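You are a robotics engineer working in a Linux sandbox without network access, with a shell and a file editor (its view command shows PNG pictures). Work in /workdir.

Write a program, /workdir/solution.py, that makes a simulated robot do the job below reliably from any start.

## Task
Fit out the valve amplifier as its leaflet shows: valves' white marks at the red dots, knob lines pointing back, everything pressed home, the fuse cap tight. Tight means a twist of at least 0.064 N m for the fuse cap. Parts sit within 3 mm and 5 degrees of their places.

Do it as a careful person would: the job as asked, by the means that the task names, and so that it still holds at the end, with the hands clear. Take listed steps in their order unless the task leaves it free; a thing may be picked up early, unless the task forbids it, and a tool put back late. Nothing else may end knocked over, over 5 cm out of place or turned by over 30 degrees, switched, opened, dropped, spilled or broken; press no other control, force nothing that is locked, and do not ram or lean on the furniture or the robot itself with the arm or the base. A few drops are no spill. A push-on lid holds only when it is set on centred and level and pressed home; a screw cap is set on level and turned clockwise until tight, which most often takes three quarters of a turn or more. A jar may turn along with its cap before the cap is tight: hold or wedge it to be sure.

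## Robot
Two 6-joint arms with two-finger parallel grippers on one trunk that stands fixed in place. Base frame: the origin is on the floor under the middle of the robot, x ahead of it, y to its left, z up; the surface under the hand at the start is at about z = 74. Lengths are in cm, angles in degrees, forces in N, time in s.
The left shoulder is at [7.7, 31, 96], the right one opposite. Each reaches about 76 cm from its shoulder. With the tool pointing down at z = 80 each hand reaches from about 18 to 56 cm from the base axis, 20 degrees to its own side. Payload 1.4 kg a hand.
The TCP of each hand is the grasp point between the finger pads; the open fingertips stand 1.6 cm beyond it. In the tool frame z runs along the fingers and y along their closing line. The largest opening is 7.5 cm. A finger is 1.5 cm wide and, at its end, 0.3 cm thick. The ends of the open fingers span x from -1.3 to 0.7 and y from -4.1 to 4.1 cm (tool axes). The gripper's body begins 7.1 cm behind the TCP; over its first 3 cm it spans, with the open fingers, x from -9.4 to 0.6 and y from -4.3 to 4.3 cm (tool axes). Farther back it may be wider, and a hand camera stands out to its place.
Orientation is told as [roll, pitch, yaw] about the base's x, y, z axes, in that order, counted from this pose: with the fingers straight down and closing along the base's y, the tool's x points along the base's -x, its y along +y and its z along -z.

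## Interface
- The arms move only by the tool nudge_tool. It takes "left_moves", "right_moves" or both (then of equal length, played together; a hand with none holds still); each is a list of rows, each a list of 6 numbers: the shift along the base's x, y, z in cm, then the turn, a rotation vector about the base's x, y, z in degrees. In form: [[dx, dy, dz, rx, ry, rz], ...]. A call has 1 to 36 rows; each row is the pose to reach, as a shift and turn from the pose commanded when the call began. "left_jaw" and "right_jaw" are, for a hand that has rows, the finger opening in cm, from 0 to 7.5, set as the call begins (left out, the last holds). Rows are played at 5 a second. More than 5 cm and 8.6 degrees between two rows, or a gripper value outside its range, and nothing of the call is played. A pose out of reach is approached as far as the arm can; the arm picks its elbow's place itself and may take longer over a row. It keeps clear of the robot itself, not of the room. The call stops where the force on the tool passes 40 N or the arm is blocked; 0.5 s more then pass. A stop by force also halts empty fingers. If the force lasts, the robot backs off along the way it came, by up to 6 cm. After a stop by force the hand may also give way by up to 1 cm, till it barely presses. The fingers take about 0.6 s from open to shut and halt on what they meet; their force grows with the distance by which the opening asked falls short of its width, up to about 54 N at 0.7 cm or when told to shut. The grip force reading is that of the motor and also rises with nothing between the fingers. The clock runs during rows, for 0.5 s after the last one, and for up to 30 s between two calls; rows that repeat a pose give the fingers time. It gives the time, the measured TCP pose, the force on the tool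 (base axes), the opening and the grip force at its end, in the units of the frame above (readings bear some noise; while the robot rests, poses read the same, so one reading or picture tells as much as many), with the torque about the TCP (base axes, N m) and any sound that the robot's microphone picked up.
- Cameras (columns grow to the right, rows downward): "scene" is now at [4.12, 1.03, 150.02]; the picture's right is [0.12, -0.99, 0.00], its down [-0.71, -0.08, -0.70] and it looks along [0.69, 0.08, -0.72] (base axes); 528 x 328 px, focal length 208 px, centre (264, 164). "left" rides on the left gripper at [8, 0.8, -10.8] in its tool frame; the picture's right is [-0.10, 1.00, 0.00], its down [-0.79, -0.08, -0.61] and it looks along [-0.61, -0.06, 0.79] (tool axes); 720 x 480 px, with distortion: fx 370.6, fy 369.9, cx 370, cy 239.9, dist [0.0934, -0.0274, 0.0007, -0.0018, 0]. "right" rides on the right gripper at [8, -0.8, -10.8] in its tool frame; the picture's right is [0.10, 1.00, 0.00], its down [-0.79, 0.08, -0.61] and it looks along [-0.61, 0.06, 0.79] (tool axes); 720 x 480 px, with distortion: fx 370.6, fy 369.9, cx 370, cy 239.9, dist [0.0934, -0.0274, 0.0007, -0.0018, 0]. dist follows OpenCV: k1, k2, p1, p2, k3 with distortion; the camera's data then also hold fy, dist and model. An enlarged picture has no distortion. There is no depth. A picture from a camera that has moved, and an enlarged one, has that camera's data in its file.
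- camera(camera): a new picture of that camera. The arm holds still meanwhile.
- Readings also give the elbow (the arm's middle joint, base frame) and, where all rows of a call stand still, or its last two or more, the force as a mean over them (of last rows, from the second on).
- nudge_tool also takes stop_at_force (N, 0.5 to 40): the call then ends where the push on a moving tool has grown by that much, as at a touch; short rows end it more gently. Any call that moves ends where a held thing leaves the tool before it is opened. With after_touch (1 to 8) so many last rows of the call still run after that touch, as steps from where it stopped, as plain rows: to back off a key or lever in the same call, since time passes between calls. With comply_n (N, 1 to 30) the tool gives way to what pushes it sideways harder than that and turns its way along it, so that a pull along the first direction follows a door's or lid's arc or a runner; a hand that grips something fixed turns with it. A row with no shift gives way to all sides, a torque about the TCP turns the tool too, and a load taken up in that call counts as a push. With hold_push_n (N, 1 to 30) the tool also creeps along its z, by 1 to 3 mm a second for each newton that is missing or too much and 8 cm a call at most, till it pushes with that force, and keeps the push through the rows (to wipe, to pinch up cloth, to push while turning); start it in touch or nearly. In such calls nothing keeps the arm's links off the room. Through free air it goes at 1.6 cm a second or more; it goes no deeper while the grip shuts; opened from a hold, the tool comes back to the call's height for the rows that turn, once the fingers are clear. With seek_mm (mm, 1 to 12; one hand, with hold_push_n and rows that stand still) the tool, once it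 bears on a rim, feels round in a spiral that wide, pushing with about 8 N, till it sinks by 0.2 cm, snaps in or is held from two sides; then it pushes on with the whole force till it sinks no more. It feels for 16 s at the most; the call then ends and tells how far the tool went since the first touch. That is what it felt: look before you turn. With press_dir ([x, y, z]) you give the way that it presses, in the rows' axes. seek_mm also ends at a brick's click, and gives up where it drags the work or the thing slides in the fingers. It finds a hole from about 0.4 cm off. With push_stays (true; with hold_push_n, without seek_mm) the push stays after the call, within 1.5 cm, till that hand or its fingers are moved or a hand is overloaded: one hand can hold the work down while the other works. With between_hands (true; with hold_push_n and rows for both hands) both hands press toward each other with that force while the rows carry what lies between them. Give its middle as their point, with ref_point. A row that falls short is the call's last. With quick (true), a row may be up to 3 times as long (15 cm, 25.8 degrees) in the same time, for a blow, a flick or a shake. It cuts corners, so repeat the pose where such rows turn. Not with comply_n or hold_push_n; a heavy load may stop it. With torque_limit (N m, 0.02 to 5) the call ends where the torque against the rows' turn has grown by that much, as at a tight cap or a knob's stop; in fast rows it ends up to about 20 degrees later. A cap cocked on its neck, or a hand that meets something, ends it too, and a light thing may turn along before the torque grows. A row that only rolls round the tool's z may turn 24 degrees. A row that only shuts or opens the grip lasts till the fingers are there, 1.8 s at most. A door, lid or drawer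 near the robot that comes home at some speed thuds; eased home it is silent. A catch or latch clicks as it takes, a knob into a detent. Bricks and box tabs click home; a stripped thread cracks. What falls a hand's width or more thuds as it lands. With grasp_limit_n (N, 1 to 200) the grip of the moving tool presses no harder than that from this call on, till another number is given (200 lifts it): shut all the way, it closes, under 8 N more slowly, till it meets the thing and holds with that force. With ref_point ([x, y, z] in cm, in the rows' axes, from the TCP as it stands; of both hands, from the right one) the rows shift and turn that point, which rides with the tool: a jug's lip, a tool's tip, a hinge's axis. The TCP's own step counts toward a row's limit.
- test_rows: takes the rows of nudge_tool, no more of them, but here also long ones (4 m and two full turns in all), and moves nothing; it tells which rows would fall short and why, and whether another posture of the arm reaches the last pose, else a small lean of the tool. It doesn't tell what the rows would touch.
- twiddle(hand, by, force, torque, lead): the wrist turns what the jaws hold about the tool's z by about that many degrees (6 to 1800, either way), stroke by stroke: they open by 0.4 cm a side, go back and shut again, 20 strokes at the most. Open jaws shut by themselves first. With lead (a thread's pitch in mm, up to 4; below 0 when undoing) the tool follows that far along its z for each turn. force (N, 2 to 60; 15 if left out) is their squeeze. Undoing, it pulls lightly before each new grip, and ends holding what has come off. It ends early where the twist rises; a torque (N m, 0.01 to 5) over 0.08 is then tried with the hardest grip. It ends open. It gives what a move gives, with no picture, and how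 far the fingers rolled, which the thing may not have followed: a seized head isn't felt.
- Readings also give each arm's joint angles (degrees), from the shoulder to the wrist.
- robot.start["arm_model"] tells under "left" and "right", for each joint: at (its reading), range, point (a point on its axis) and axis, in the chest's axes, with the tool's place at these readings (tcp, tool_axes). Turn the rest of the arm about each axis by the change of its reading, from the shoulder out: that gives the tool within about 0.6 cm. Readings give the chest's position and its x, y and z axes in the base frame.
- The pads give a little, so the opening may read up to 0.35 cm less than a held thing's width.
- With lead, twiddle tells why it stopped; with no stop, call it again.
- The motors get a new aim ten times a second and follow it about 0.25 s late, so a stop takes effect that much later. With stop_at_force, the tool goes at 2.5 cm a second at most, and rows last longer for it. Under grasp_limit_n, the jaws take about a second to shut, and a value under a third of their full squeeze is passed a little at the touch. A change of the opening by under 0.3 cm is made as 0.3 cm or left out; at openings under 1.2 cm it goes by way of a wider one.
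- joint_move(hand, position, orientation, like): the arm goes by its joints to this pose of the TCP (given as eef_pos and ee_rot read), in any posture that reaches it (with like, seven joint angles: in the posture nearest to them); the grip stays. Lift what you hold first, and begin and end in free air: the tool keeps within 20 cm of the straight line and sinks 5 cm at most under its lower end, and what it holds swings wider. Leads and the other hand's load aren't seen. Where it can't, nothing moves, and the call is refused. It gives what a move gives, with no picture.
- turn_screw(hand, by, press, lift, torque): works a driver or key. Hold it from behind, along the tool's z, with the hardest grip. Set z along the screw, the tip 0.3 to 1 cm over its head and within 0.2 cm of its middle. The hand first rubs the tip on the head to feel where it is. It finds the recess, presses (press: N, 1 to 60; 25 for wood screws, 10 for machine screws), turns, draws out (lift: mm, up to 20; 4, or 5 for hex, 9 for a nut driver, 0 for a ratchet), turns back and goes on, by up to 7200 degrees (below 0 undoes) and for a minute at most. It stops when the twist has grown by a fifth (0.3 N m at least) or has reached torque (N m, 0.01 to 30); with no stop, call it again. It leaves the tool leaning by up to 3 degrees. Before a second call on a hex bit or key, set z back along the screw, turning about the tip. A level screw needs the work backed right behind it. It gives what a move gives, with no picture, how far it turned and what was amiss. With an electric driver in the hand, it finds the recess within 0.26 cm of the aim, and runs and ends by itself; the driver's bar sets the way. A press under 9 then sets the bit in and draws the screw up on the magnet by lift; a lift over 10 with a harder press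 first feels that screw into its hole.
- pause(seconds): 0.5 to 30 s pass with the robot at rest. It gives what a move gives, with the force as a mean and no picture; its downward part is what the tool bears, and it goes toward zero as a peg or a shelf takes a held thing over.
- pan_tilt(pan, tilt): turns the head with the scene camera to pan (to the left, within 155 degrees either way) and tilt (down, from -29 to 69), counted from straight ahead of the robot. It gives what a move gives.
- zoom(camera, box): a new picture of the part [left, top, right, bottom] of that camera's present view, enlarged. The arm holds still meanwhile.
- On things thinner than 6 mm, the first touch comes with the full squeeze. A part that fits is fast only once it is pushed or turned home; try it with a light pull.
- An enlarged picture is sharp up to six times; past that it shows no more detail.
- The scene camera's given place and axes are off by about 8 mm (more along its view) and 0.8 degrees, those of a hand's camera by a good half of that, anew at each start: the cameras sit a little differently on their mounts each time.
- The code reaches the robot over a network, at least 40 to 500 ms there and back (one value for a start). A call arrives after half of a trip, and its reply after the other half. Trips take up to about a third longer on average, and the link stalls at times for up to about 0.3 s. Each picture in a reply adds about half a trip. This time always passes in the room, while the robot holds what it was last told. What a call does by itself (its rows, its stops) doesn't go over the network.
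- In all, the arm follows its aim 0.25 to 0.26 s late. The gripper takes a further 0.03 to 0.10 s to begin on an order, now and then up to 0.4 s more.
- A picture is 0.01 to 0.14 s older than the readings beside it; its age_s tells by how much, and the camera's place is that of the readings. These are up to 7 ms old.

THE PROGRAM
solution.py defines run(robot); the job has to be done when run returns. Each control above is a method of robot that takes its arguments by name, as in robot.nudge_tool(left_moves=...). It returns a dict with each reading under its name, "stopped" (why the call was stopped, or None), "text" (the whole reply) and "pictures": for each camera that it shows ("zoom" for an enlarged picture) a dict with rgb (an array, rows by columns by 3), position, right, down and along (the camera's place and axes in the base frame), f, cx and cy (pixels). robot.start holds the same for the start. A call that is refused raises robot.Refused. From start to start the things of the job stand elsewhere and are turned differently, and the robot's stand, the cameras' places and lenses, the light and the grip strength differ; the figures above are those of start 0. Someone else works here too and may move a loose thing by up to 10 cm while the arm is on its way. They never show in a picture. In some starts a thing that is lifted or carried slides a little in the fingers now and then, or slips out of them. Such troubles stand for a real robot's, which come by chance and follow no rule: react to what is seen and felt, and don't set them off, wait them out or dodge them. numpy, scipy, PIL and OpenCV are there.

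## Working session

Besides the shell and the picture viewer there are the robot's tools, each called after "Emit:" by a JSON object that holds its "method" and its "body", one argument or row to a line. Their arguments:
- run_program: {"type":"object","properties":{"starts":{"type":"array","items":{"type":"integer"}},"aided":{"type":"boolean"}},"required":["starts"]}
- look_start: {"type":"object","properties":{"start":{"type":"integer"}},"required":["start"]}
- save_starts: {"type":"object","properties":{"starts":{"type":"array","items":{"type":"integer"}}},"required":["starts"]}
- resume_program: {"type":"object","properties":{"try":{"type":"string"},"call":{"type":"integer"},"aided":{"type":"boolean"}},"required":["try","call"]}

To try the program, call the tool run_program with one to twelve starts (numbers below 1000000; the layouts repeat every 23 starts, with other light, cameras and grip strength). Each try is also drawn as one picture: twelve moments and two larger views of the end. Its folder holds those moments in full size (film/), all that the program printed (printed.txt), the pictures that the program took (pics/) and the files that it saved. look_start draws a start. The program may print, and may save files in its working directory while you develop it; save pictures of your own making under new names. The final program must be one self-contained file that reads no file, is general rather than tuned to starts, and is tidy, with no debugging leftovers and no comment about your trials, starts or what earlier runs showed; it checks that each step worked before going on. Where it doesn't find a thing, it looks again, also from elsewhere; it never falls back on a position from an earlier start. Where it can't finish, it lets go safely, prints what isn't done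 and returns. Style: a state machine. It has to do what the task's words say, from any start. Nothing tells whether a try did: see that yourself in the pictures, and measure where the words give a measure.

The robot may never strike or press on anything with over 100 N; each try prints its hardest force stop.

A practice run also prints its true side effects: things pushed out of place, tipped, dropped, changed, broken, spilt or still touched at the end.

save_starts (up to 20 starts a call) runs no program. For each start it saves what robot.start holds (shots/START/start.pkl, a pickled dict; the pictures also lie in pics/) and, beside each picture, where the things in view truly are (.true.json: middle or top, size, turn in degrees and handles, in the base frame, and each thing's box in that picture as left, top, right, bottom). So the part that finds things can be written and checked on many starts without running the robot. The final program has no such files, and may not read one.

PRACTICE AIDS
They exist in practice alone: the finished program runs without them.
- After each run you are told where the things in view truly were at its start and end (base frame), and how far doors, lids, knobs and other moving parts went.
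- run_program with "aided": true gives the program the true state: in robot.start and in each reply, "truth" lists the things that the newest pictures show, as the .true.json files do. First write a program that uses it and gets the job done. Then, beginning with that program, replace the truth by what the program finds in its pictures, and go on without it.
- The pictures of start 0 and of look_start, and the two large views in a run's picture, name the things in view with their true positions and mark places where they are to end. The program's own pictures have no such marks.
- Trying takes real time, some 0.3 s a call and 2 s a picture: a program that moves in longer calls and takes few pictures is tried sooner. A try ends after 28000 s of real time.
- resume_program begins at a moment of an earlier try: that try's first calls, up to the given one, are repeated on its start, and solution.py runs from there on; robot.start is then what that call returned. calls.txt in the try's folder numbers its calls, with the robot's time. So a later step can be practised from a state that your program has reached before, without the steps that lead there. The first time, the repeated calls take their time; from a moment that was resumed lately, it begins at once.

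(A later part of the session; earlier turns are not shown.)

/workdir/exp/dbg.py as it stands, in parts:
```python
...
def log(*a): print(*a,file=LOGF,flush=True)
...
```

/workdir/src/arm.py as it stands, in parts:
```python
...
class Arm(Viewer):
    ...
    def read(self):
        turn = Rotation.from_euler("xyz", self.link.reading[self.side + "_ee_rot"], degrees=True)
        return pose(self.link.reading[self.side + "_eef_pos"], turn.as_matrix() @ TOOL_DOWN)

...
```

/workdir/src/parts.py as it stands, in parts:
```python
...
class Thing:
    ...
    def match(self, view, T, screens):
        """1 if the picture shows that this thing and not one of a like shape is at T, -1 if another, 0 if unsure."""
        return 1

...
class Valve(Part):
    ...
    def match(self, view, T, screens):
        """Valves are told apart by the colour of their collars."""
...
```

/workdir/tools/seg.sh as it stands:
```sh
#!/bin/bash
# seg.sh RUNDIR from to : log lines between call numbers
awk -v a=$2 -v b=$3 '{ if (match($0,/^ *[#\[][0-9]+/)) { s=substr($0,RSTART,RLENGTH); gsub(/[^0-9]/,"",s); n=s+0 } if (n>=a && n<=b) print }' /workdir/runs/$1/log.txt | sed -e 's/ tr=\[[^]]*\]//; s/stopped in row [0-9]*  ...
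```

```bash
cd /workdir && W=210 tools/seg.sh 049_start111 298 476 | grep -v "^ *#[0-9]* \(joint\)" | awk '!/nudge/ || /^ *#(32[45]|36[01]|40[23]|41[2-9]|4[2-6][0-9]) /' | cut -c1-190 | head -150
```

```text
 #298 sight amplifier 0.68/256 dtool=[ 0. -0.31 0.44 -0.1 0.25 -0.46] 0.4s
[298] choose shield 
[300] approach shield ('left', 45, 0, -20, 2.5, None)
 #302 sight shield 0.83/182 dtool=[-0.22 -0.14 -0.23 -0.02 0.67 -0.25] at=[69.54 15.44 74. ] -1 d=[ 0.32 0.33 -0. 0.01] T(67.4, 17.4, 78.8)/3/0 0.2s
[302] reach shield 
 #304 sight shield 0.77/212 dtool=[ 0.06 -0.18 0.21 -0.12 -0.15 -0.15] at=[69.54 15.55 74. ] -1 d=[-0. 0.11 -0. -0.1 ] T(67.4, 17.4, 78.8)/3/0 0.2s
 #307 sight shield 0.91/211 dtool=[-0.02 -0.03 0.01 0.07 0.1 -0.04] at=[69.49 15.59 73.99] 1 d=[-0.05 0.04 -0. 1.27] T(67.4, 17.4, 78.8)/3/0 0.0s
[309] grasp shield 
[310] lift shield 
[312] carry shield 
 #314 sight rectifier 0.65/210 dtool=[ 0.04 0.05 -0.14 0.2 0.04 0.18] at=[55.32 -8.93 80.9 ] -1 d=[0. 0. 0. 0.] T(53.8, -6.9, 84.6)/0/0 off=[-0.04 0.16 11.18 0.73 1.17 0.92] 0.3s
 #314 sight output R 0.64/157 dtool=[ 0.03 0.01 0.09 0.16 -0.2 -0.16] at=[55.4 -3.13 80.9 ] -1 d=[0. 0. 0. 0.] T(53.8, -1.1, 84.9)/0/0 off=[ 0.02 0.19 11.27 0.89 0.97 0.76] 0.2s
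 #314 sight output L 0.75/103 dtool=[-0.04 -0.09 0.03 -0.06 -0.03 0. ] at=[55.49 2.66 80.9 ] -1 d=[0. 0. 0. 0.] T(53.8, 4.7, 84.9)/0/0 off=[-0.01 0.09 11.31 0.83 0.94 0.76] 0.2s
 #314 slid shield 0.82/145 dheld=[ 0.02 -0.01 0.07 -0.15 -0.44 -0. ] off=[ 0.01 0.08 11.38 0.68 0.5 0.75] 1.2s
 #315 held shield 1.00/80 dheld=[ 0.03 -0.01 -0.01 -0.26 -0.86 0.01] off=[ 0.04 0.07 11.37 0.43 -0.36 0.76] 0.0s
[315] align shield 
 #320 sight amplifier 0.60/10 dtool=[-0.06 0.03 -0.09 0.18 0.15 -0.14] off=[-0.31 0.1 9.26 0.54 1.04 -0.01] 0.1s
 #320 sight rectifier 0.70/315 dtool=[-0.01 -0.12 0.02 -0.23 0.06 0.1 ] at=[55.32 -8.93 80.9 ] -1 d=[0. 0. 0. 0.] T(53.8, -6.9, 84.6)/0/0 off=[-0.32 -0.04 9.28 0.31 1.1 0.09] 0.2s
 #320 sight output R 0.58/313 dtool=[-0.02 -0.05 -0.02 -0.02 0.11 0.05] at=[55.4 -3.13 80.9 ] -1 d=[0. 0. 0. 0.] T(53.8, -1.1, 84.9)/0/0 off=[-0.35 -0.1 9.27 0.28 1.2 0.13] 0.2s
 #320 sight output L 0.69/173 dtool=[-0.1 -0.1 -0. -0.14 0.26 0.14] at=[55.49 2.66 80.9 ] -1 d=[0. 0. 0. 0.] T(53.8, 4.7, 84.9)/0/0 off=[-0.49 -0.22 9.26 0.13 1.46 0.27] 0.2s
 #320 slid shield 0.89/176 dheld=[0. 0. 0. 0. 0. 0.] off=[-0.49 -0.22 9.26 0.13 1.46 0.27] 0.0s
 #321 held shield 0.95/77 dheld=[-0.01 -0. 0. 0.01 0.06 0. ] off=[-0.5 -0.22 9.27 0.14 1.52 0.27] 0.0s
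 #324 sight amplifier 0.56/9 dtool=[ 0.02 0.04 0. 0.05 -0.1 0.16] off=[0.03 0.08 9.4 0.87 0.4 0.43] 0.1s
 #324 sight rectifier 0.70/311 dtool=[-0.01 0. -0.02 0. 0.05 0.15] at=[55.32 -8.93 80.9 ] -1 d=[0. 0. 0. 0.] T(53.8, -6.9, 84.6)/0/0 off=[0.02 0.08 9.39 0.88 0.45 0.58] 0.2s
 #324 sight output R 0.61/299 dtool=[-0. -0.01 0.02 0.03 0.03 0. ] at=[55.4 -3.13 80.9 ] -1 d=[0. 0. 0. 0.] T(53.8, -1.1, 84.9)/0/0 off=[0.01 0.08 9.4 0.91 0.47 0.58] 0.2s
 #324 sight output L 0.72/148 dtool=[-0.08 -0.07 0.01 -0.07 0.18 0.05] at=[55.49 2.66 80.9 ] -1 d=[0. 0. 0. 0.] T(53.8, 4.7, 84.9)/0/0 off=[-0.09 -0. 9.41 0.84 0.65 0.63] 0.2s
[324] insert shield 
 #325 nudge6 off=[-0.12 -0.03 8.5 1.28 1.34 0.53] Fz=1 Mz=-0.06 o=3.88/36.1 T(54.0, 10.5, 92.7)/-19/3 
 #326 height 8.45 read 8.50 at 1.25 N T(54.0, 10.5, 92.7)/-19/3
[326] align shield 
 #329 sight amplifier 0.38/48 dtool=[ 0. 0. 0. 0. -0.01 -0. ] off=[ 0.05 -0.05 2.24 -0.3 0.24 -0.25] 0.3s
 #329 slid shield 0.94/176 dheld=[0. 0. 0. 0. 0. 0.] off=[ 0.05 -0.05 2.24 -0.3 0.24 -0.25] 0.0s
 #330 held shield 0.96/79 dheld=[-0.02 0.01 0.02 -0.01 0.07 -0.01] off=[ 0.03 -0.04 2.27 -0.31 0.3 -0.26] 0.0s
 #331 sight amplifier 0.32/49 dtool=[ 0. 0. 0. 0. -0.01 -0. ] off=[ 0.03 -0.04 2.27 -0.31 0.3 -0.26] 0.2s
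 #332 sight amplifier 0.35/49 dtool=[ 0. 0. 0. 0. -0.01 -0. ] off=[ 0.04 -0.03 2.27 -0.3 0.29 -0.26] 0.2s
 #333 sight amplifier 0.33/50 dtool=[ 0. 0. 0. 0. -0.01 -0. ] off=[ 0.04 -0.03 2.27 -0.3 0.29 -0.26] 0.2s
 #334 sight amplifier 0.35/50 dtool=[ 0. 0. 0. 0. -0.01 -0. ] off=[ 0.05 -0.02 2.27 -0.3 0.28 -0.27] 0.2s
TROUBLE align shield Trouble('its seat is not where it was')
[334] recover shield 
[338] survey shield 
 #340 pan_t0 off=[-32.98 30.13 14.13 -3.74 46.15 47.46] Fz=1 Mz=0.03 o=3.88/35.5 T(23.5, 41.1, 97.3)/30/45 
 #342 outlook scene eye=[ 4.21 -0.41 147.88]
 #343 measure amplifier guess=[55.45 -0.04] -> [55.51 -0.06] -1 s=0.91/266 like=0.79 m=1 0.0s
[343] carry shield 
 #345 sight rectifier 0.70/176 dtool=[ 0.05 0.04 -0.05 0.13 -0.05 0.12] at=[55.32 -8.93 80.9 ] -1 d=[0. 0. 0. 0.] T(53.8, -6.9, 84.6)/0/0 off=[-0.2 0.2 12.12 0.33 0.14 -0.06] 0.2s
 #345 sight output R 0.68/135 dtool=[-0.04 -0.06 0.01 -0.11 0.1 0.05] at=[55.4 -3.13 80.9 ] -1 d=[0. 0. 0. 0.] T(53.8, -1.1, 84.9)/0/0 off=[-0.24 0.12 12.13 0.21 0.24 -0. ] 0.2s
 #345 sight output L 0.71/99 dtool=[-0.02 -0.02 0.04 0.01 0. -0. ] at=[55.49 2.66 80.9 ] -1 d=[0. 0. 0. 0.] T(53.8, 4.7, 84.9)/0/0 off=[-0.26 0.1 12.17 0.22 0.24 -0.01] 0.2s
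 #345 slid shield 0.88/174 dheld=[ 0.22 -0.13 -0.12 -0.23 0.16 0. ] off=[-0.04 -0.03 12.05 -0. 0.41 -0. ] 1.2s
 #346 held shield 0.96/80 dheld=[ 0.01 -0. 0.06 -0.79 -1.97 0.01] off=[-0.03 -0.03 12.11 -0.8 -1.57 0. ] 0.0s
[346] align shield 
 #349 sight amplifier 0.55/11 dtool=[ 0.01 0.09 -0.08 0.26 0.05 0.16] off=[-0.03 0.17 9.49 0.61 0.31 0.4 ] 0.1s
 #349 sight rectifier 0.70/306 dtool=[ 0.01 -0.07 0.08 -0.17 -0.07 0.11] at=[55.32 -8.93 80.9 ] -1 d=[0. 0. 0. 0.] T(53.8, -6.9, 84.6)/0/0 off=[-0.01 0.08 9.56 0.44 0.24 0.51] 0.2s
 #349 sight output R 0.62/308 dtool=[-0. 0.01 0.05 0.03 -0.02 0.02] at=[55.4 -3.13 80.9 ] -1 d=[0. 0. 0. 0.] T(53.8, -1.1, 84.9)/0/0 off=[-0.01 0.09 9.61 0.47 0.22 0.54] 0.2s
 #349 sight output L 0.65/160 dtool=[-0.08 -0.04 -0.02 -0.06 0.2 0.09] at=[55.49 2.66 80.9 ] -1 d=[0. 0. 0. 0.] T(53.8, 4.7, 84.9)/0/0 off=[-0.11 0.04 9.6 0.41 0.42 0.62] 0.2s
 #349 slid shield 0.83/175 dheld=[0. 0. 0. 0. 0. 0.] off=[-0.11 0.04 9.6 0.41 0.42 0.62] 0.0s
 #350 held shield 0.91/75 dheld=[-0.01 0. 0.01 0.03 0.04 0. ] off=[-0.12 0.05 9.6 0.44 0.46 0.62] 0.0s
 #354 sight amplifier 0.56/9 dtool=[-0.02 -0.02 -0. -0.01 0.02 -0.12] off=[ 0.18 -0.06 9.58 0.12 -0.04 0.06] 0.1s
 #354 sight rectifier 0.70/303 dtool=[-0.05 0.02 -0.1 0.1 0.19 0.08] at=[55.32 -8.93 80.9 ] -1 d=[0. 0. 0. 0.] T(53.8, -6.9, 84.6)/0/0 off=[ 0.1 -0.03 9.48 0.21 0.15 0.14] 0.2s
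 #354 sight output R 0.64/307 dtool=[ 0.01 -0.01 0.02 0. -0.02 0.02] at=[55.4 -3.13 80.9 ] -1 d=[0. 0. 0. 0.] T(53.8, -1.1, 84.9)/0/0 off=[ 0.11 -0.04 9.5 0.21 0.13 0.16] 0.2s
 #354 sight output L 0.62/151 dtool=[ 0.01 -0.06 0.03 -0.05 -0.04 -0.04] at=[55.49 2.66 80.9 ] -1 d=[0. 0. 0. 0.] T(53.8, 4.7, 84.9)/0/0 off=[ 0.13 -0.11 9.53 0.17 0.09 0.11] 0.2s
 #358 sight amplifier 0.33/9 dtool=[ 0. 0. 0. 0. -0.01 -0.01] off=[ 0.07 -0.07 9.49 0.34 0.13 0.04] 0.1s
 #358 sight rectifier 0.71/304 dtool=[ 0.04 0.04 0.01 0.02 -0.06 0.26] at=[55.32 -8.93 80.9 ] -1 d=[0. 0. 0. 0.] T(53.8, -6.9, 84.6)/0/0 off=[ 0.11 -0.03 9.49 0.36 0.07 0.3 ] 0.2s
 #358 sight output R 0.61/304 dtool=[ 0.01 0.02 0.04 0.05 -0.05 0.01] at=[55.4 -3.13 80.9 ] -1 d=[0. 0. 0. 0.] T(53.8, -1.1, 84.9)/0/0 off=[ 0.13 -0. 9.53 0.41 0.02 0.31] 0.2s
 #358 sight output L 0.67/154 dtool=[-0.05 -0.05 -0.01 -0.05 0.13 0.01] at=[55.49 2.66 80.9 ] -1 d=[0. 0. 0. 0.] T(53.8, 4.7, 84.9)/0/0 off=[ 0.06 -0.06 9.52 0.35 0.16 0.32] 0.2s
 #360 sight amplifier 0.55/11 dtool=[-0.02 0.04 -0.08 0.28 0.06 -0.02] off=[-0.04 0.06 9.4 0.76 0.38 0.37] 0.1s
 #360 sight rectifier 0.66/304 dtool=[ 0.04 -0.05 0.08 -0.15 -0.14 0.04] at=[55.32 -8.93 80.9 ] -1 d=[0. 0. 0. 0.] T(53.8, -6.9, 84.6)/0/0 off=[ 0.03 -0.01 9.48 0.61 0.24 0.41] 0.2s
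 #360 sight output R 0.60/311 dtool=[ 0.01 0.02 0.03 0.03 -0.04 0.03] at=[55.4 -3.13 80.9 ] -1 d=[0. 0. 0. 0.] T(53.8, -1.1, 84.9)/0/0 off=[0.04 0.01 9.51 0.64 0.21 0.44] 0.2s
 #360 sight output L 0.69/161 dtool=[-0.05 -0.04 -0.01 -0.04 0.14 0.01] at=[55.49 2.66 80.9 ] -1 d=[0. 0. 0. 0.] T(53.8, 4.7, 84.9)/0/0 off=[-0.03 -0.03 9.5 0.6 0.34 0.45] 0.2s
[360] insert shield 
 #361 nudge6 off=[-0.29 0.04 8.4 1.22 1.6 0.14] Fz=0 Mz=0.0 o=3.88/35.5 T(53.8, 10.6, 92.5)/-20/2 
 #362 height 8.39 read 8.40 at 1.25 N T(53.8, 10.6, 92.5)/-20/2
[362] align shield 
 #365 sight amplifier 0.37/57 dtool=[ 0. 0. 0. 0. -0. -0.01] off=[0.05 0.03 2.31 0.01 0.34 0.04] 0.2s
 #365 slid shield 0.79/177 dheld=[0. 0. 0. 0. 0. 0.] off=[0.05 0.03 2.31 0.01 0.34 0.04] 1.2s
 #366 held shield 0.95/75 dheld=[-0.02 0.01 0.02 -0.02 -0.02 -0.01] off=[ 0.03 0.03 2.33 -0.01 0.32 0.04] 0.0s
 #368 sight amplifier 0.47/49 dtool=[ 0. 0. 0. 0. -0. -0.01] off=[ 0.06 -0.01 2.28 -0.26 0.29 -0.17] 0.2s
 #369 sight amplifier 0.40/58 dtool=[ 0. 0. 0. 0. -0. -0.01] off=[ 0.06 -0.01 2.28 -0.26 0.29 -0.18] 0.2s
 #370 sight amplifier 0.40/58 dtool=[ 0. 0. 0. 0. -0. -0.01] off=[ 0.06 -0.01 2.28 -0.26 0.28 -0.19] 0.2s
 #371 sight amplifier 0.43/57 dtool=[ 0. 0. 0. 0. -0. -0.01] off=[ 0.07 -0.01 2.28 -0.25 0.28 -0.2 ] 0.2s
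TROUBLE align shield Trouble('its seat is not where it was')
[371] recover shield 
[375] survey shield 
 #377 pan_t0 off=[-33.11 30.12 14.09 -3.49 44.45 48.33] Fz=1 Mz=0.05 o=3.88/35.4 T(23.4, 41.0, 97.3)/31/43 
 #379 outlook scene eye=[ 4.21 -0.41 147.88]
 #380 measure amplifier guess=[55.45 -0.04] -> [55.51 -0.06] -1 s=0.92/266 like=0.79 m=1 0.0s
[380] carry shield 
 #382 sight rectifier 0.66/249 dtool=[ 0.01 0.01 -0.03 0.03 0.02 0.09] at=[55.32 -8.93 80.9 ] 2 d=[0. 0. 0. 2.69] T(53.8, -6.9, 84.6)/0/0 off=[-0.53 0.19 11.91 0.28 0.62 -0.07] 0.3s
 #382 sight output R 0.62/192 dtool=[ 0.03 -0.07 0.01 -0.06 -0.06 -0.05] at=[55.4 -3.13 80.9 ] -1 d=[0. 0. 0. 0.] T(53.8, -1.1, 84.9)/0/0 off=[-0.49 0.12 11.92 0.22 0.55 -0.12] 0.2s
 #382 sight output L 0.71/110 dtool=[-0.02 0.04 0.06 0.11 -0.03 -0.02] at=[55.49 2.66 80.9 ] -1 d=[0. 0. 0. 0.] T(53.8, 4.7, 84.9)/0/0 off=[-0.51 0.17 11.98 0.33 0.52 -0.14] 0.2s
 #382 slid shield 0.79/175 dheld=[ 0.41 -0.17 -0.14 -0.55 -1.32 -0.01] off=[-0.1 0. 11.84 -0.22 -0.8 -0.16] 1.2s
 #383 held shield 0.97/75 dheld=[-0.02 0.01 0.07 -0.58 -1.48 0. ] off=[-0.12 0.01 11.91 -0.8 -2.27 -0.16] 0.0s
[383] align shield 
 #386 sight amplifier 0.76/17 dtool=[-0.07 -0.01 -0.06 0.18 0.08 -0.31] off=[-0.12 0.04 9.46 -0.02 0.32 -0.39] 0.1s
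 #386 sight rectifier 0.66/295 dtool=[ 0.02 -0.09 0.07 -0.19 -0.11 -0.05] at=[55.32 -8.93 80.9 ] 2 d=[0. 0. 0. 0.] T(53.8, -6.9, 84.6)/0/0 off=[-0.08 -0.07 9.53 -0.21 0.21 -0.44] 0.2s
 #386 sight output R 0.65/347 dtool=[-0.04 -0.05 0.02 -0.05 0.03 0.09] at=[55.4 -3.13 80.9 ] -1 d=[0. 0. 0. 0.] T(53.8, -1.1, 84.9)/0/0 off=[-0.12 -0.12 9.55 -0.26 0.23 -0.35] 0.2s
 #386 sight output L 0.71/204 dtool=[-0.08 -0.04 -0.03 -0.03 0.17 0.01] at=[55.49 2.66 80.9 ] -1 d=[0. 0. 0. 0.] T(53.8, 4.7, 84.9)/0/0 off=[-0.22 -0.18 9.52 -0.29 0.4 -0.34] 0.2s
 #386 slid shield 0.89/177 dheld=[0. 0. 0. 0. 0. 0.] off=[-0.22 -0.18 9.52 -0.29 0.4 -0.34] 0.0s
 #387 held shield 0.98/73 dheld=[-0.01 0.01 0. 0.07 0.06 0. ] off=[-0.23 -0.17 9.53 -0.22 0.47 -0.34] 0.0s
 #390 sight amplifier 0.62/13 dtool=[ 0.03 0.01 0.02 -0.05 -0.06 0.09] off=[ 0.01 -0.03 9.59 -0. -0.09 0.17] 0.1s
 #390 sight rectifier 0.66/299 dtool=[ 0. 0.01 -0.01 0.02 0. 0.05] at=[55.32 -8.93 80.9 ] 2 d=[0. 0. 0. 0.] T(53.8, -6.9, 84.6)/0/0 off=[ 0.01 -0.01 9.57 0.02 -0.09 0.22] 0.2s
 #390 sight output R 0.65/336 dtool=[-0.01 -0.01 0.04 -0.03 -0.01 0.08] at=[55.4 -3.13 80.9 ] -1 d=[0. 0. 0. 0.] T(53.8, -1.1, 84.9)/0/0 off=[ 0. -0.03 9.61 -0.01 -0.1 0.31] 0.2s
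 #390 sight output L 0.70/191 dtool=[-0.06 -0.03 -0.02 -0.03 0.14 0.01] at=[55.49 2.66 80.9 ] -1 d=[0. 0. 0. 0.] T(53.8, 4.7, 84.9)/0/0 off=[-0.07 -0.07 9.59 -0.05 0.04 0.32] 0.2s
 #394 sight amplifier 0.51/16 dtool=[-0.05 0.02 -0.1 0.19 0.15 -0.05] off=[-0.05 0.14 9.47 0.84 -0.13 0.2 ] 0.1s
 #394 sight rectifier 0.66/299 dtool=[ 0.1 0.09 0.05 0.06 -0.21 0.32] at=[55.32 -8.93 80.9 ] 2 d=[0. 0. 0. 0.] T(53.8, -6.9, 84.6)/0/0 off=[ 0.08 0.23 9.52 0.91 -0.33 0.53] 0.2s
 #394 sight output R 0.61/347 dtool=[ 0.01 -0. 0.04 -0.02 -0.05 0.07] at=[55.4 -3.13 80.9 ] -1 d=[0. 0. 0. 0.] T(53.8, -1.1, 84.9)/0/0 off=[ 0.1 0.23 9.55 0.89 -0.38 0.6 ] 0.2s
 #394 sight output L 0.70/202 dtool=[-0.05 -0.02 -0.02 -0.02 0.13 0.01] at=[55.49 2.66 80.9 ] -1 d=[0. 0. 0. 0.] T(53.8, 4.7, 84.9)/0/0 off=[ 0.03 0.21 9.54 0.87 -0.25 0.6 ] 0.2s
 #398 sight amplifier 0.62/16 dtool=[-0. 0.08 -0.07 0.17 0.07 0.06] off=[-0.1 0.1 9.29 0.58 0.17 0.11] 0.1s
 #398 sight rectifier 0.64/300 dtool=[ 0.02 -0.08 0.08 -0.19 -0.1 -0.04] at=[55.32 -8.93 80.9 ] 2 d=[0. 0. 0. 0.] T(53.8, -6.9, 84.6)/0/0 off=[-0.07 -0.01 9.37 0.4 0.07 0.07] 0.2s
 #398 sight output R 0.65/355 dtool=[ 0.01 -0. 0.05 -0.04 -0.05 0.08] at=[55.4 -3.13 80.9 ] -1 d=[0. 0. 0. 0.] T(53.8, -1.1, 84.9)/0/0 off=[-0.05 -0.02 9.42 0.36 0.02 0.15] 0.2s
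 #398 sight output L 0.67/209 dtool=[-0.06 -0.01 -0.03 -0.01 0.16 0.02] at=[55.49 2.66 80.9 ] -1 d=[0. 0. 0. 0.] T(53.8, 4.7, 84.9)/0/0 off=[-0.13 -0.03 9.39 0.35 0.18 0.17] 0.2s
 #402 sight amplifier 0.56/16 dtool=[ 0.04 0.02 0.03 0.05 -0.12 0.06] off=[-0. 0.06 9.35 0.59 -0.11 0.22] 0.1s
 #402 sight rectifier 0.69/300 dtool=[-0. 0. -0.02 0.02 0.02 -0. ] at=[55.32 -8.93 80.9 ] 2 d=[0. 0. 0. 0.] T(53.8, -6.9, 84.6)/0/0 off=[-0.01 0.06 9.33 0.62 -0.09 0.21] 0.2s
 #402 sight output R 0.59/358 dtool=[ 0.02 -0.01 0.03 -0.03 -0.05 0.04] at=[55.4 -3.13 80.9 ] -1 d=[0. 0. 0. 0.] T(53.8, -1.1, 84.9)/0/0 off=[ 0.01 0.04 9.36 0.59 -0.14 0.25] 0.2s
 #402 sight output L 0.69/211 dtool=[-0.03 -0.02 -0.01 -0.02 0.08 -0.02] at=[55.49 2.66 80.9 ] -1 d=[0. 0. 0. 0.] T(53.8, 4.7, 84.9)/0/0 off=[-0.03 0.02 9.35 0.57 -0.06 0.23] 0.2s
[402] insert shield 
 #403 nudge5 off=[-0.3 0.19 8.09 1.25 1.28 0.3 ] Fz=-2 Mz=0.01 o=3.88/35.5 T(53.8, 10.7, 92.1)/-21/2 
 #404 height 8.09 read 8.09 at 1.25 N T(53.8, 10.7, 92.1)/-21/2
[404] align shield 
 #407 sight amplifier 0.42/58 dtool=[ 0. 0. -0. 0. -0. -0.01] off=[ 0.08 -0.03 2.26 -0.06 0.07 0.09] 0.2s
 #407 slid shield 0.88/177 dheld=[0. 0. 0. 0. 0. 0.] off=[ 0.08 -0.03 2.26 -0.06 0.07 0.09] 0.0s
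 #408 held shield 0.97/73 dheld=[-0.01 0. 0.02 -0.09 -0.11 -0.01] off=[ 0.07 -0.03 2.28 -0.15 -0.04 0.08] 0.0s
 #409 sight amplifier 0.40/58 dtool=[ 0. 0. -0. 0. -0. -0.01] off=[ 0.07 -0.03 2.28 -0.14 -0.04 0.07] 0.2s
 #410 sight amplifier 0.47/58 dtool=[ 0. 0. -0. 0. -0. -0.01] off=[ 0.07 -0.02 2.28 -0.14 -0.05 0.07] 0.2s
 #411 sight amplifier 0.39/58 dtool=[ 0. 0. -0. 0. -0. -0.01] off=[ 0.07 -0.02 2.28 -0.14 -0.05 0.06] 0.2s
 #412 sight amplifier 0.45/59 dtool=[ 0. 0. -0. 0. -0. -0.01] off=[ 0.08 -0.02 2.28 -0.14 -0.05 0.05] 0.2s
[412] insert shield 
 #413 nudge7 off=[ 0.04 -0.02 1.59 0.01 0.42 0.05] Fz=2 Mz=0.05 o=3.88/35.3 T(54.1, 10.5, 85.7)/-21/1 
 #414 nudge7 off=[ 0.07 -0.06 1.56 0.04 0.51 0.05] Fz=6 Mz=0.0 o=3.88/35.5 T(54.1, 10.5, 85.7)/-21/1 
 #415 height 1.49 read 1.56 at 3.0 N T(54.1, 10.5, 85.7)/-21/1
[415] press shield 
 #416 nudge6 off=[ 0.24 -0.24 1.53 -0.15 -0.36 -0.2 ] Fz=4 Mz=0.05 o=3.88/35.9 T(54.2, 10.5, 85.7)/-21/2 the arm was blocked
 #418 nudge2 off=[ 0.21 -0.29 1.62 -0.15 -0.37 -0.2 ] Fz=0 Mz=0.01 o=3.88/35.4 T(54.2, 10.5, 85.7)/-21/2 
 #419 nudge2 off=[ 0.22 -0.27 1.62 -0.15 -0.36 -0.2 ] Fz=0 Mz=-0.03 o=3.88/35.6 T(54.2, 10.5, 85.7)/-21/2 
 #420 sight amplifier 0.50/57 dtool=[ 0. 0. -0. 0. -0. -0.01] off=[ 0.22 -0.27 1.62 -0.15 -0.37 -0.2 ] 0.2s
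 #420 slid shield 0.82/177 dheld=[0. 0. 0. 0. 0. 0.] off=[ 0.22 -0.27 1.62 -0.15 -0.37 -0.2 ] 0.0s
 #421 held shield 0.93/70 dheld=[-0.24 0.13 0.04 0.97 1.89 -0. ] off=[-0.02 -0.14 1.66 0.82 1.52 -0.2 ] 0.0s
 #422 nudge6 off=[ 0.36 -0.19 1.58 -0.01 -0.72 -0.06] Fz=4 Mz=0.04 o=3.88/36.0 T(54.3, 10.4, 85.6)/-21/2 the arm was blocked
 #424 nudge2 off=[ 0.37 -0.17 1.62 -0.01 -0.72 -0.06] Fz=-0 Mz=0.03 o=3.88/35.3 T(54.3, 10.5, 85.6)/-21/2 
 #425 nudge2 off=[ 0.37 -0.17 1.62 -0.01 -0.72 -0.06] Fz=0 Mz=0.0 o=3.88/35.4 T(54.3, 10.5, 85.6)/-21/2 
 #426 sight amplifier 0.64/57 dtool=[ 0.09 -0.05 -0.02 -0.17 -0.11 0.22] off=[ 0.48 -0.24 1.6 -0.18 -0.83 0.16] 0.2s
 #426 slid shield 0.94/162 dheld=[0. 0. 0. 0. 0. 0.] off=[ 0.48 -0.24 1.6 -0.18 -0.83 0.16] 0.0s
 #427 held shield 0.98/65 dheld=[-0.34 0.13 0.05 1.04 2.62 -0.01] off=[ 0.15 -0.11 1.64 0.85 1.79 0.15] 0.0s
 #428 nudge8 off=[ 0.52 -0.29 1.47 -0.23 -0.87 0.01] Fz=5 Mz=0.0 o=3.88/35.4 T(54.3, 10.4, 85.6)/-21/3 the arm was blocked
 #430 nudge2 off=[ 0.4 -0.23 1.57 0.01 -0.33 0.09] Fz=1 Mz=-0.01 o=3.88/35.3 T(54.2, 10.5, 85.6)/-21/4 
 #431 nudge2 off=[ 0.4 -0.23 1.57 0.01 -0.33 0.09] Fz=-1 Mz=0.01 o=3.88/35.1 T(54.2, 10.5, 85.6)/-21/4 
 #432 sight amplifier 0.58/56 dtool=[ 0.03 0.05 0.01 0.1 -0.09 0.02] off=[ 0.44 -0.17 1.57 0.11 -0.42 0.11] 0.2s
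 #432 slid shield 0.76/168 dheld=[0. 0. 0. 0. 0. 0.] off=[ 0.44 -0.17 1.57 0.11 -0.42 0.11] 1.2s
 #433 held shield 0.95/67 dheld=[-0.46 0.17 0.08 1.34 3.61 -0.02] off=[-0.02 0. 1.65 1.45 3.19 0.1 ] 0.0s
 #434 nudge7 off=[ 0.41 -0.25 1.57 -0.22 -1.25 -0.45] Fz=2 Mz=-0.01 o=3.88/36.2 T(54.2, 10.4, 85.6)/-22/3 the arm was blocked
 #436 nudge2 off=[ 0.37 -0.28 1.68 -0.13 -1.17 -0.47] Fz=-1 Mz=-0.01 o=3.88/35.8 T(54.2, 10.4, 85.7)/-22/3 
```

```bash
cd /workdir && W=210 tools/seg.sh 049_start111 436 478 | grep -v "^ *#[0-9]* \(joint\)" | cut -c1-170 | grep -v "slid shield\|sight output\|sight rect"; cat tools/fit.py; python3 tools/fit.py 049:111 329 407 324
```

```text
 #436 nudge2 off=[ 0.37 -0.28 1.68 -0.13 -1.17 -0.47] Fz=-1 Mz=-0.01 o=3.88/35.8 T(54.2, 10.4, 85.7)/-22/3 
 #437 nudge2 off=[ 0.38 -0.26 1.69 -0.13 -1.17 -0.47] Fz=-0 Mz=-0.02 o=3.88/36.0 T(54.2, 10.4, 85.7)/-22/3 
 #438 sight amplifier 0.53/45 dtool=[ 0.05 0.06 -0. 0.13 -0.08 0.13] off=[ 0.44 -0.18 1.69 0. -1.25 -0.34] 0.2s
 #439 held shield 0.96/73 dheld=[-0.41 0.2 0.07 1.49 3.07 -0.02] off=[ 0.04 0.02 1.75 1.5 1.81 -0.35] 0.0s
 #440 nudge9 off=[-2.67 1.3 -2.13 2.91 5.55 -0.63] Fz=5 Mz=0.02 o=3.88/36.9 T(53.6, 10.9, 84.1)/-21/4 the arm was blocked
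 #442 nudge2 off=[-2.62 1.3 -1.88 3. 5.62 -0.45] Fz=0 Mz=-0.03 o=3.88/36.7 T(53.6, 10.9, 84.2)/-21/3 
 #443 nudge2 off=[-2.62 1.3 -1.88 3. 5.62 -0.55] Fz=0 Mz=-0.01 o=3.88/37.0 T(53.6, 10.9, 84.2)/-21/3 
 #444 sight amplifier 0.72/133 dtool=[ 0.13 -0.27 -0.03 -0.14 -0.3 -0.43] off=[-2.44 1.02 -1.91 2.89 5.3 -0.98] 0.2s
 #445 held shield 0.27/30 dheld=[0. 0. 0. 0. 0. 0.] off=[-2.44 1.02 -1.91 2.89 5.3 -0.98] 0.2s
 #446 nudge9 off=[-1.91 0.83 -2.41 -0.29 -1.49 -0.71] Fz=10 Mz=0.07 o=3.92/37.8 T(53.4, 10.9, 84.1)/-21/4 the arm was blocked
 #448 nudge2 off=[-1.86 0.8 -2.15 -0.12 -1.34 -0.65] Fz=2 Mz=0.01 o=3.88/36.7 T(53.4, 10.9, 84.2)/-21/3 
 #449 nudge2 off=[-1.86 0.8 -2.15 -0.12 -1.34 -0.65] Fz=1 Mz=0.04 o=3.88/36.8 T(53.4, 10.9, 84.2)/-21/3 
 #450 sight amplifier 0.61/136 dtool=[ 0.19 -0.09 0. 0.22 -0.3 -0.25] off=[-1.63 0.74 -2.14 0.1 -1.63 -0.9 ] 0.3s
 #451 held shield 0.38/26 dheld=[0. 0. 0. 0. 0. 0.] off=[-1.63 0.74 -2.14 0.1 -1.63 -0.9 ] 0.2s
TROUBLE press shield Trouble('it does not go home')
[451] recover shield 
 #454 nudge2 off=[-1.8 0.81 -1.97 0.32 -0.11 -0.22] Fz=-0 Mz=-0.04 o=3.88/36.3 T(53.5, 10.9, 84.4)/-21/2 
 #455 nudge36 off=[-2.04 0.89 11.75 0.45 0.2 -0.45] Fz=-1 Mz=0.02 o=3.88/36.4 T(53.3, 10.8, 98.0)/-21/2 
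[455] set_aside shield 
 #456 nudge11 off=[13.84 6.65 -1.7 0.43 -0.05 22.05] Fz=1 Mz=-0.06 o=3.88/36.7 T(69.3, 17.0, 84.7)/1/2 
 #458 held shield 0.10/79 dheld=[0. 0. 0. 0. 0. 0.] off=[13.84 6.65 -1.7 0.43 -0.05 22.05] 0.2s
 #459 nudge6 off=[13.69 6.86 -4.95 0.73 0.53 22.66] Fz=0 Mz=-0.06 o=3.88/36.8 T(69.2, 17.3, 81.4)/2/1 
 #460 nudge1 off=[13.61 6.91 -5.1 0.79 0.62 22.64] Fz=0 Mz=-0.02 o=3.88/36.1 T(69.2, 17.3, 81.3)/2/1 
 #461 nudge1 off=[13.99 6.79 -4.87 0.5 -0.26 22.72] Fz=0 Mz=-0.02 o=3.88/37.0 T(69.5, 17.3, 81.5)/2/2 
 #462 nudge1 off=[13.92 6.81 -4.94 0.39 0.05 22.57] Fz=0 Mz=0.02 o=3.88/36.1 T(69.4, 17.3, 81.4)/2/2 
 #463 nudge1 off=[13.81 6.82 -5.05 0.45 0.14 22.55] Fz=1 Mz=-0.03 o=3.88/36.0 T(69.3, 17.3, 81.3)/2/2 
 #464 nudge5 off=[13.32 6.91 -5.92 0.96 1.21 22.59] Fz=1 Mz=-0.01 o=3.88/36.7 T(69.0, 17.4, 80.4)/2/1 
 #465 nudge2 off=[13.26 6.88 -5.89 0.97 1.31 22.59] Fz=-0 Mz=0.02 o=3.88/36.4 T(68.9, 17.4, 80.4)/2/1 
 #466 nudge2 off=[13.24 6.88 -5.9 0.97 1.31 22.49] Fz=-0 Mz=-0.01 o=3.88/36.3 T(68.9, 17.4, 80.4)/2/1 
 #467 nudge4 off=[13.24 6.88 -5.91 0.97 1.31 22.49] Fz=-0 Mz=-0.02 o=4.9/0.1 T(75.1, 19.1, 76.1)/16/90 
 #468 nudge7 p=[69.31 15.42 85.34] Fz=-2 Mz=-0.01 o=4.9/0.1 T(75.1, 19.1, 76.1)/16/90 
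[468] survey shield 
 #469 nudge20 p=[27.26 41.87 98.68] Fz=2 Mz=0.03 o=4.9/0.2 T(75.1, 19.1, 76.1)/16/90 
 #470 pan_t0 p=[27.25 41.86 98.68] Fz=2 Mz=0.03 o=4.9/0.0 T(75.1, 19.1, 76.1)/16/90 
 #472 outlook scene eye=[ 4.21 -0.41 147.88]
 #473 measure amplifier guess=[55.45 -0.04] -> [55.38 -0. ] -0 s=0.93/273 like=0.80 m=1 0.0s
[473] search shield 
[473] choose shield 
[475] approach shield ('left', 45, -45, -10, 2.1, None)
 #476 nudge17 p=[63.23 18.04 87.85] Fz=1 Mz=0.02 o=5.49/0.0 T(75.1, 19.1, 76.1)/16/90 
 #477 sight shield 0.23/212 dtool=[-0. 0. -0. -0. 0. 0.] at=[68.92 15.44 73.96] 22 d=[0. 0. 0. 0.] T(75.1, 19.1, 76.1)/16/90 0.2s
TROUBLE approach shield Trouble('it is not where it was')
[477] recover shield 
exec(open('/workdir/tools/lib.py').read())
# usage: fit.py run n... : draws the kept fits whose last picture is call n (green fit; exp=1: expected pose)
run=find_run(sys.argv[1]); ims=[]; want=[int(a) for a in sys.argv[2:] if a.isdigit()]; names=[a for a in sys.argv[2:] if not a.isdigit()]
for k in kept(run):
    if 'ns' in k and (k['ns'][-1] in want or not want) and (not names or any(n in k['name'] for n in names)) and k['count']>0:
        j=job_of(k); arm=j.arms[k['side']=='right']; thing=[t for t in [j.room.amplifier]+j.room.parts+j.room.blocks if t.name==k['name']][0]
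        T=inverse(arm.camera)@thing.place if 'exp' in os.environ else k['T']
        v=views_of(run,k)[-1]; m=Subject(thing,T,arm,j.room).marks(T)
        im=draw(v,T,visible_marks(v,T,m),crop=int(os.environ.get('crop',45)),size=(440,360)); cv2.putText(im,'%d %s %.2f'%(k['ns'][-1],k['name'],k['support']),(3,12),0,.45,(255,255,0),1); ims.append(im)
show('a',tile(ims[:16],min(len(ims),3 if len(ims)<10 else 4)))
```

View /workdir/view/a.png

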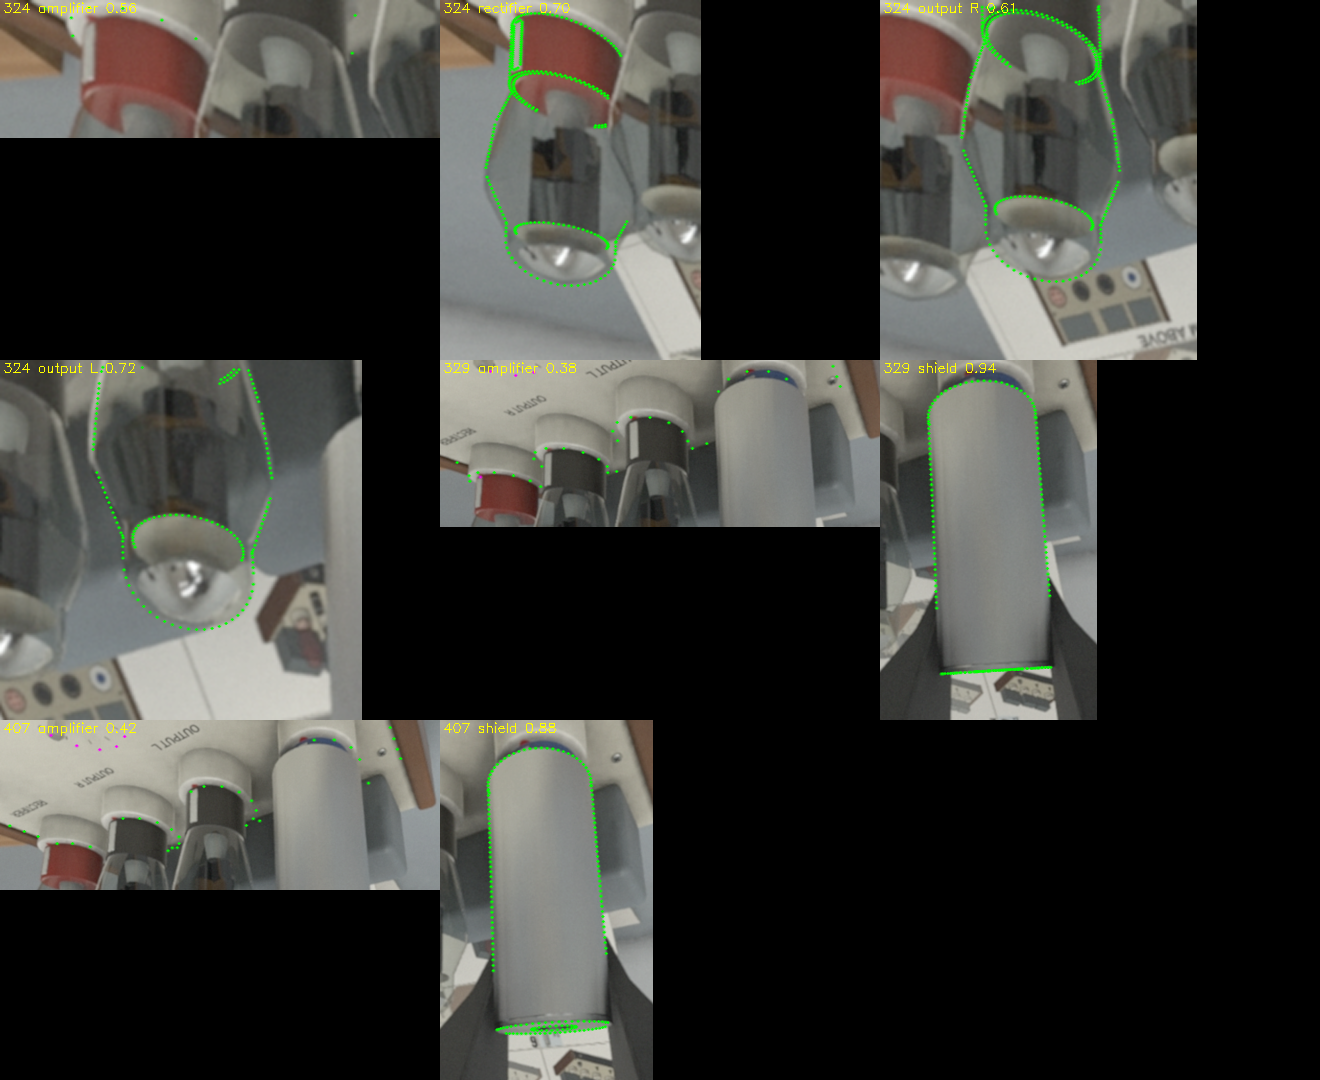

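```bash
cd /workdir && cat tools/lib.py | cut -c1-220; cat > /tmp/s.py <<'EOF'
import re,glob,collections,numpy as np
S=collections.defaultdict(list)
for d in sorted(glob.glob('runs/04[1459]*')+glob.glob('runs/038*')):
    st=None; L=open(d+'/log.txt').read().split('\n')
    for i,l in enumerate(L):
        m=re.match(r'\[(\d+)\] (\w+) (.*?) t=',l)
        if m: st,part=m[2],m[3]; continue
        m=re.match(r' *#(\d+) height (\S+) read (\S+) at (\S+) N(?: T\(.*, (\S+)\))?',l)
        if m and st=='insert': S[re.sub(' [LR]','',part)].append((float(m[2]),float(m[3]),m[5]))
for k,v in S.items():
    print(k,' '.join('%.2f/%.2f/%s'%(a,b,(c or '')[1:]) for a,b,c in sorted(v,key=lambda x:x[0]) if (k!='shield' or a<5) and a>{'fuse':1.3,'fuse cap':.2}.get(k,.7)))
EOF
python3 /tmp/s.py
```

```text
import sys,json,glob,pickle,os,time
from scipy import optimize
os.chdir('/workdir')
for f in ('kin','vision','model','parts','arm','plan','see','find','job'): exec(compile(open('src/%s.py'%f).read(),'src/%s.py'%f,'exec'))
exec(open('exp/aid.py').read())
np.set_printoptions(precision=2,suppress=True,linewidth=200)
class FakeRobot:
    def __init__(s,n): s.start=pickle.load(open('shots/%d/start.pkl'%n,'rb'))
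def all_truth(n):
    out={}
    for m in (n,n+23):
        for f in glob.glob('shots/%d/pics/*.true.json'%m):
            d=json.load(open(f))
            for t in (d if isinstance(d,list) else d.get('things',d)): out[(t['name'],tuple(t['centre']))]=t
    return list(out.values())
def load(f):
    f=f.replace('.png','')
    d=json.load(open(f+'.json')); d['rgb']=cv2.imread(f+'.png')[...,::-1].copy()
    return d
def show(name,im): cv2.imwrite('/workdir/view/'+name+'.png',np.ascontiguousarray(im[...,::-1]) if im.ndim==3 else im)
s_=open('tools/shape.py').read(); exec(s_[s_.index('def draw'):])
def kept(run):
    f=open(run+'/keep.pkl','rb'); out=[]
    while True:
        try: out.append(pickle.load(f))
        except EOFError: break
    return out[0] if len(out)==1 and isinstance(out[0],list) else out
class _U(pickle.Unpickler):
    def persistent_load(s,n): return globals()[n]
def job_of(k):
    import io; j=_U(io.BytesIO(k['job'])).load(); j.link.reading=k.get('reading'); return j
def views_of(run,k):
    f=pic_files(run); return [View(load(f[n])) for n in k['ns']]
def view_of(run,k):
    return View(load(pic_files(run)[k['n']]))
OFF={'021':113}
def pic_files(run):
    calls=[int(l.split()[0])-OFF.get(run[5:8],0) for l in open(run+'/calls.txt') if l.split()[3] in ('camera','zoom')]
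    fs=[f for f in sorted(glob.glob(run+'/pics/*.png'),key=lambda f:int(f.split('/')[-1].split('_')[0])) if '/000_' not in f]
    return dict(zip(calls[::-1],fs[::-1]))
def run_truth(run):
    out={}
    for k in kept(run):
        for t in k.get('truth') or []: out[(t['name'],tuple(t['centre']))]=t
    return list(out.values())
def find_run(s):
    a=s.split(':'); return sorted(glob.glob('runs/%s_start%s'%(a[0],a[1] if len(a)>1 else '*')))[0]
def fresh(j):
    for p,f in zip(j.room.parts,parts_in_order()):
        k={a:getattr(p,a) for a in ('place','fitted')}; p.__dict__.clear(); p.__dict__.update(f.__dict__); p.__dict__.update(k)
    return j
rectifier 0.71/0.57/5.1 0.73/0.55/5.1 0.75/0.61/5.1 0.75/0.58/5.1 0.77/0.64/5.2 0.78/0.74/5.2 0.78/0.48/5.2 0.87/0.84/4.3 1.06/0.99/5.5 1.08/1.03/5.5 1.14/0.96/5.6 1.21/1.06/5.6 1.58/1.15/6.0 1.61/1.16/6.0 1.61/1.17/6.0 2.50/2.46/5.8 2.57/2.52/5.7 2.72/2.64/5.8
output 0.71/0.53/5.5 0.71/0.12/5.4 0.71/0.35/5.5 0.74/0.56/5.5 0.77/0.75/5.5 0.78/0.74/5.5 1.03/0.96/5.8 1.03/0.99/5.8 1.05/0.95/5.8 1.05/0.97/5.8 1.08/0.92/5.9 1.09/0.96/5.8 1.17/1.00/5.9 1.46/0.91/4.9 1.51/1.06/6.3 1.71/1.42/6.3
driver 0.73/0.65/4.5 0.76/0.75/4.6 0.80/0.78/4.6 0.93/0.40/4.9 1.00/0.91/4.8 1.07/0.95/4.9 1.07/1.08/5.0 1.21/1.06/5.0
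shield 0.96/1.12/5.1 1.00/0.97/4.9 1.03/1.02/5.2 1.05/1.05/5.0 1.05/1.02/5.0 1.06/1.07/5.1 1.07/1.02/5.0 1.10/1.06/5.1 1.11/1.22/5.2 1.12/1.09/5.1 1.12/1.13/5.1 1.13/1.14/5.1 1.20/1.14/5.1 1.23/0.99/5.2 1.25/1.20/5.2 1.28/1.23/5.2 1.32/1.12/5.3 1.49/1.56/5.7 1.49/1.52/5.7 1.65/1.59/5.7 1.68/1.75/5.7 1.74/1.68/5.7 1.92/1.83/5.7
fuse 1.33/1.28/2.2 1.39/1.28/2.2 1.64/1.63/2.5 1.65/1.65/2.5 1.67/1.61/2.5 1.70/1.68/2.6 1.70/1.69/2.6 1.72/1.69/2.5 1.72/1.96/2.9 1.75/1.71/2.6 1.76/1.69/2.6 1.80/1.71/2.6 1.81/1.71/2.7
fuse cap 0.28/0.19/1.9 0.28/0.24/1.9 0.28/0.20/1.9 0.28/0.23/1.9 0.29/0.30/1.9 0.29/0.28/1.9 0.29/0.27/1.9 0.29/0.23/1.9 0.29/0.29/1.9 0.29/0.26/1.9 0.30/0.25/1.9 0.30/0.12/1.9 0.30/0.22/1.9 0.30/0.27/1.9 0.31/0.28/1.9 0.40/0.38/2.0 0.41/0.39/2.1 0.45/0.43/2.1 0.46/0.42/2.1 0.51/0.42/2.1
small knob 0.74/0.73/1.2 0.79/0.76/1.3 0.82/0.81/1.3 0.83/0.80/1.3 0.84/0.80/1.3 0.85/0.86/1.3 0.91/0.89/1.4
large knob 0.71/0.66/1.2 0.74/0.70/1.2 0.77/0.73/1.2 0.78/0.74/1.2 0.78/0.75/1.2 0.78/0.76/1.2 0.79/0.70/1.2 0.80/0.76/1.3 0.80/0.77/1.2 0.82/0.74/1.3 0.85/0.83/1.3 0.87/0.83/1.3 0.91/0.87/1.4 0.94/0.88/1.4 1.29/1.11/1.8
```

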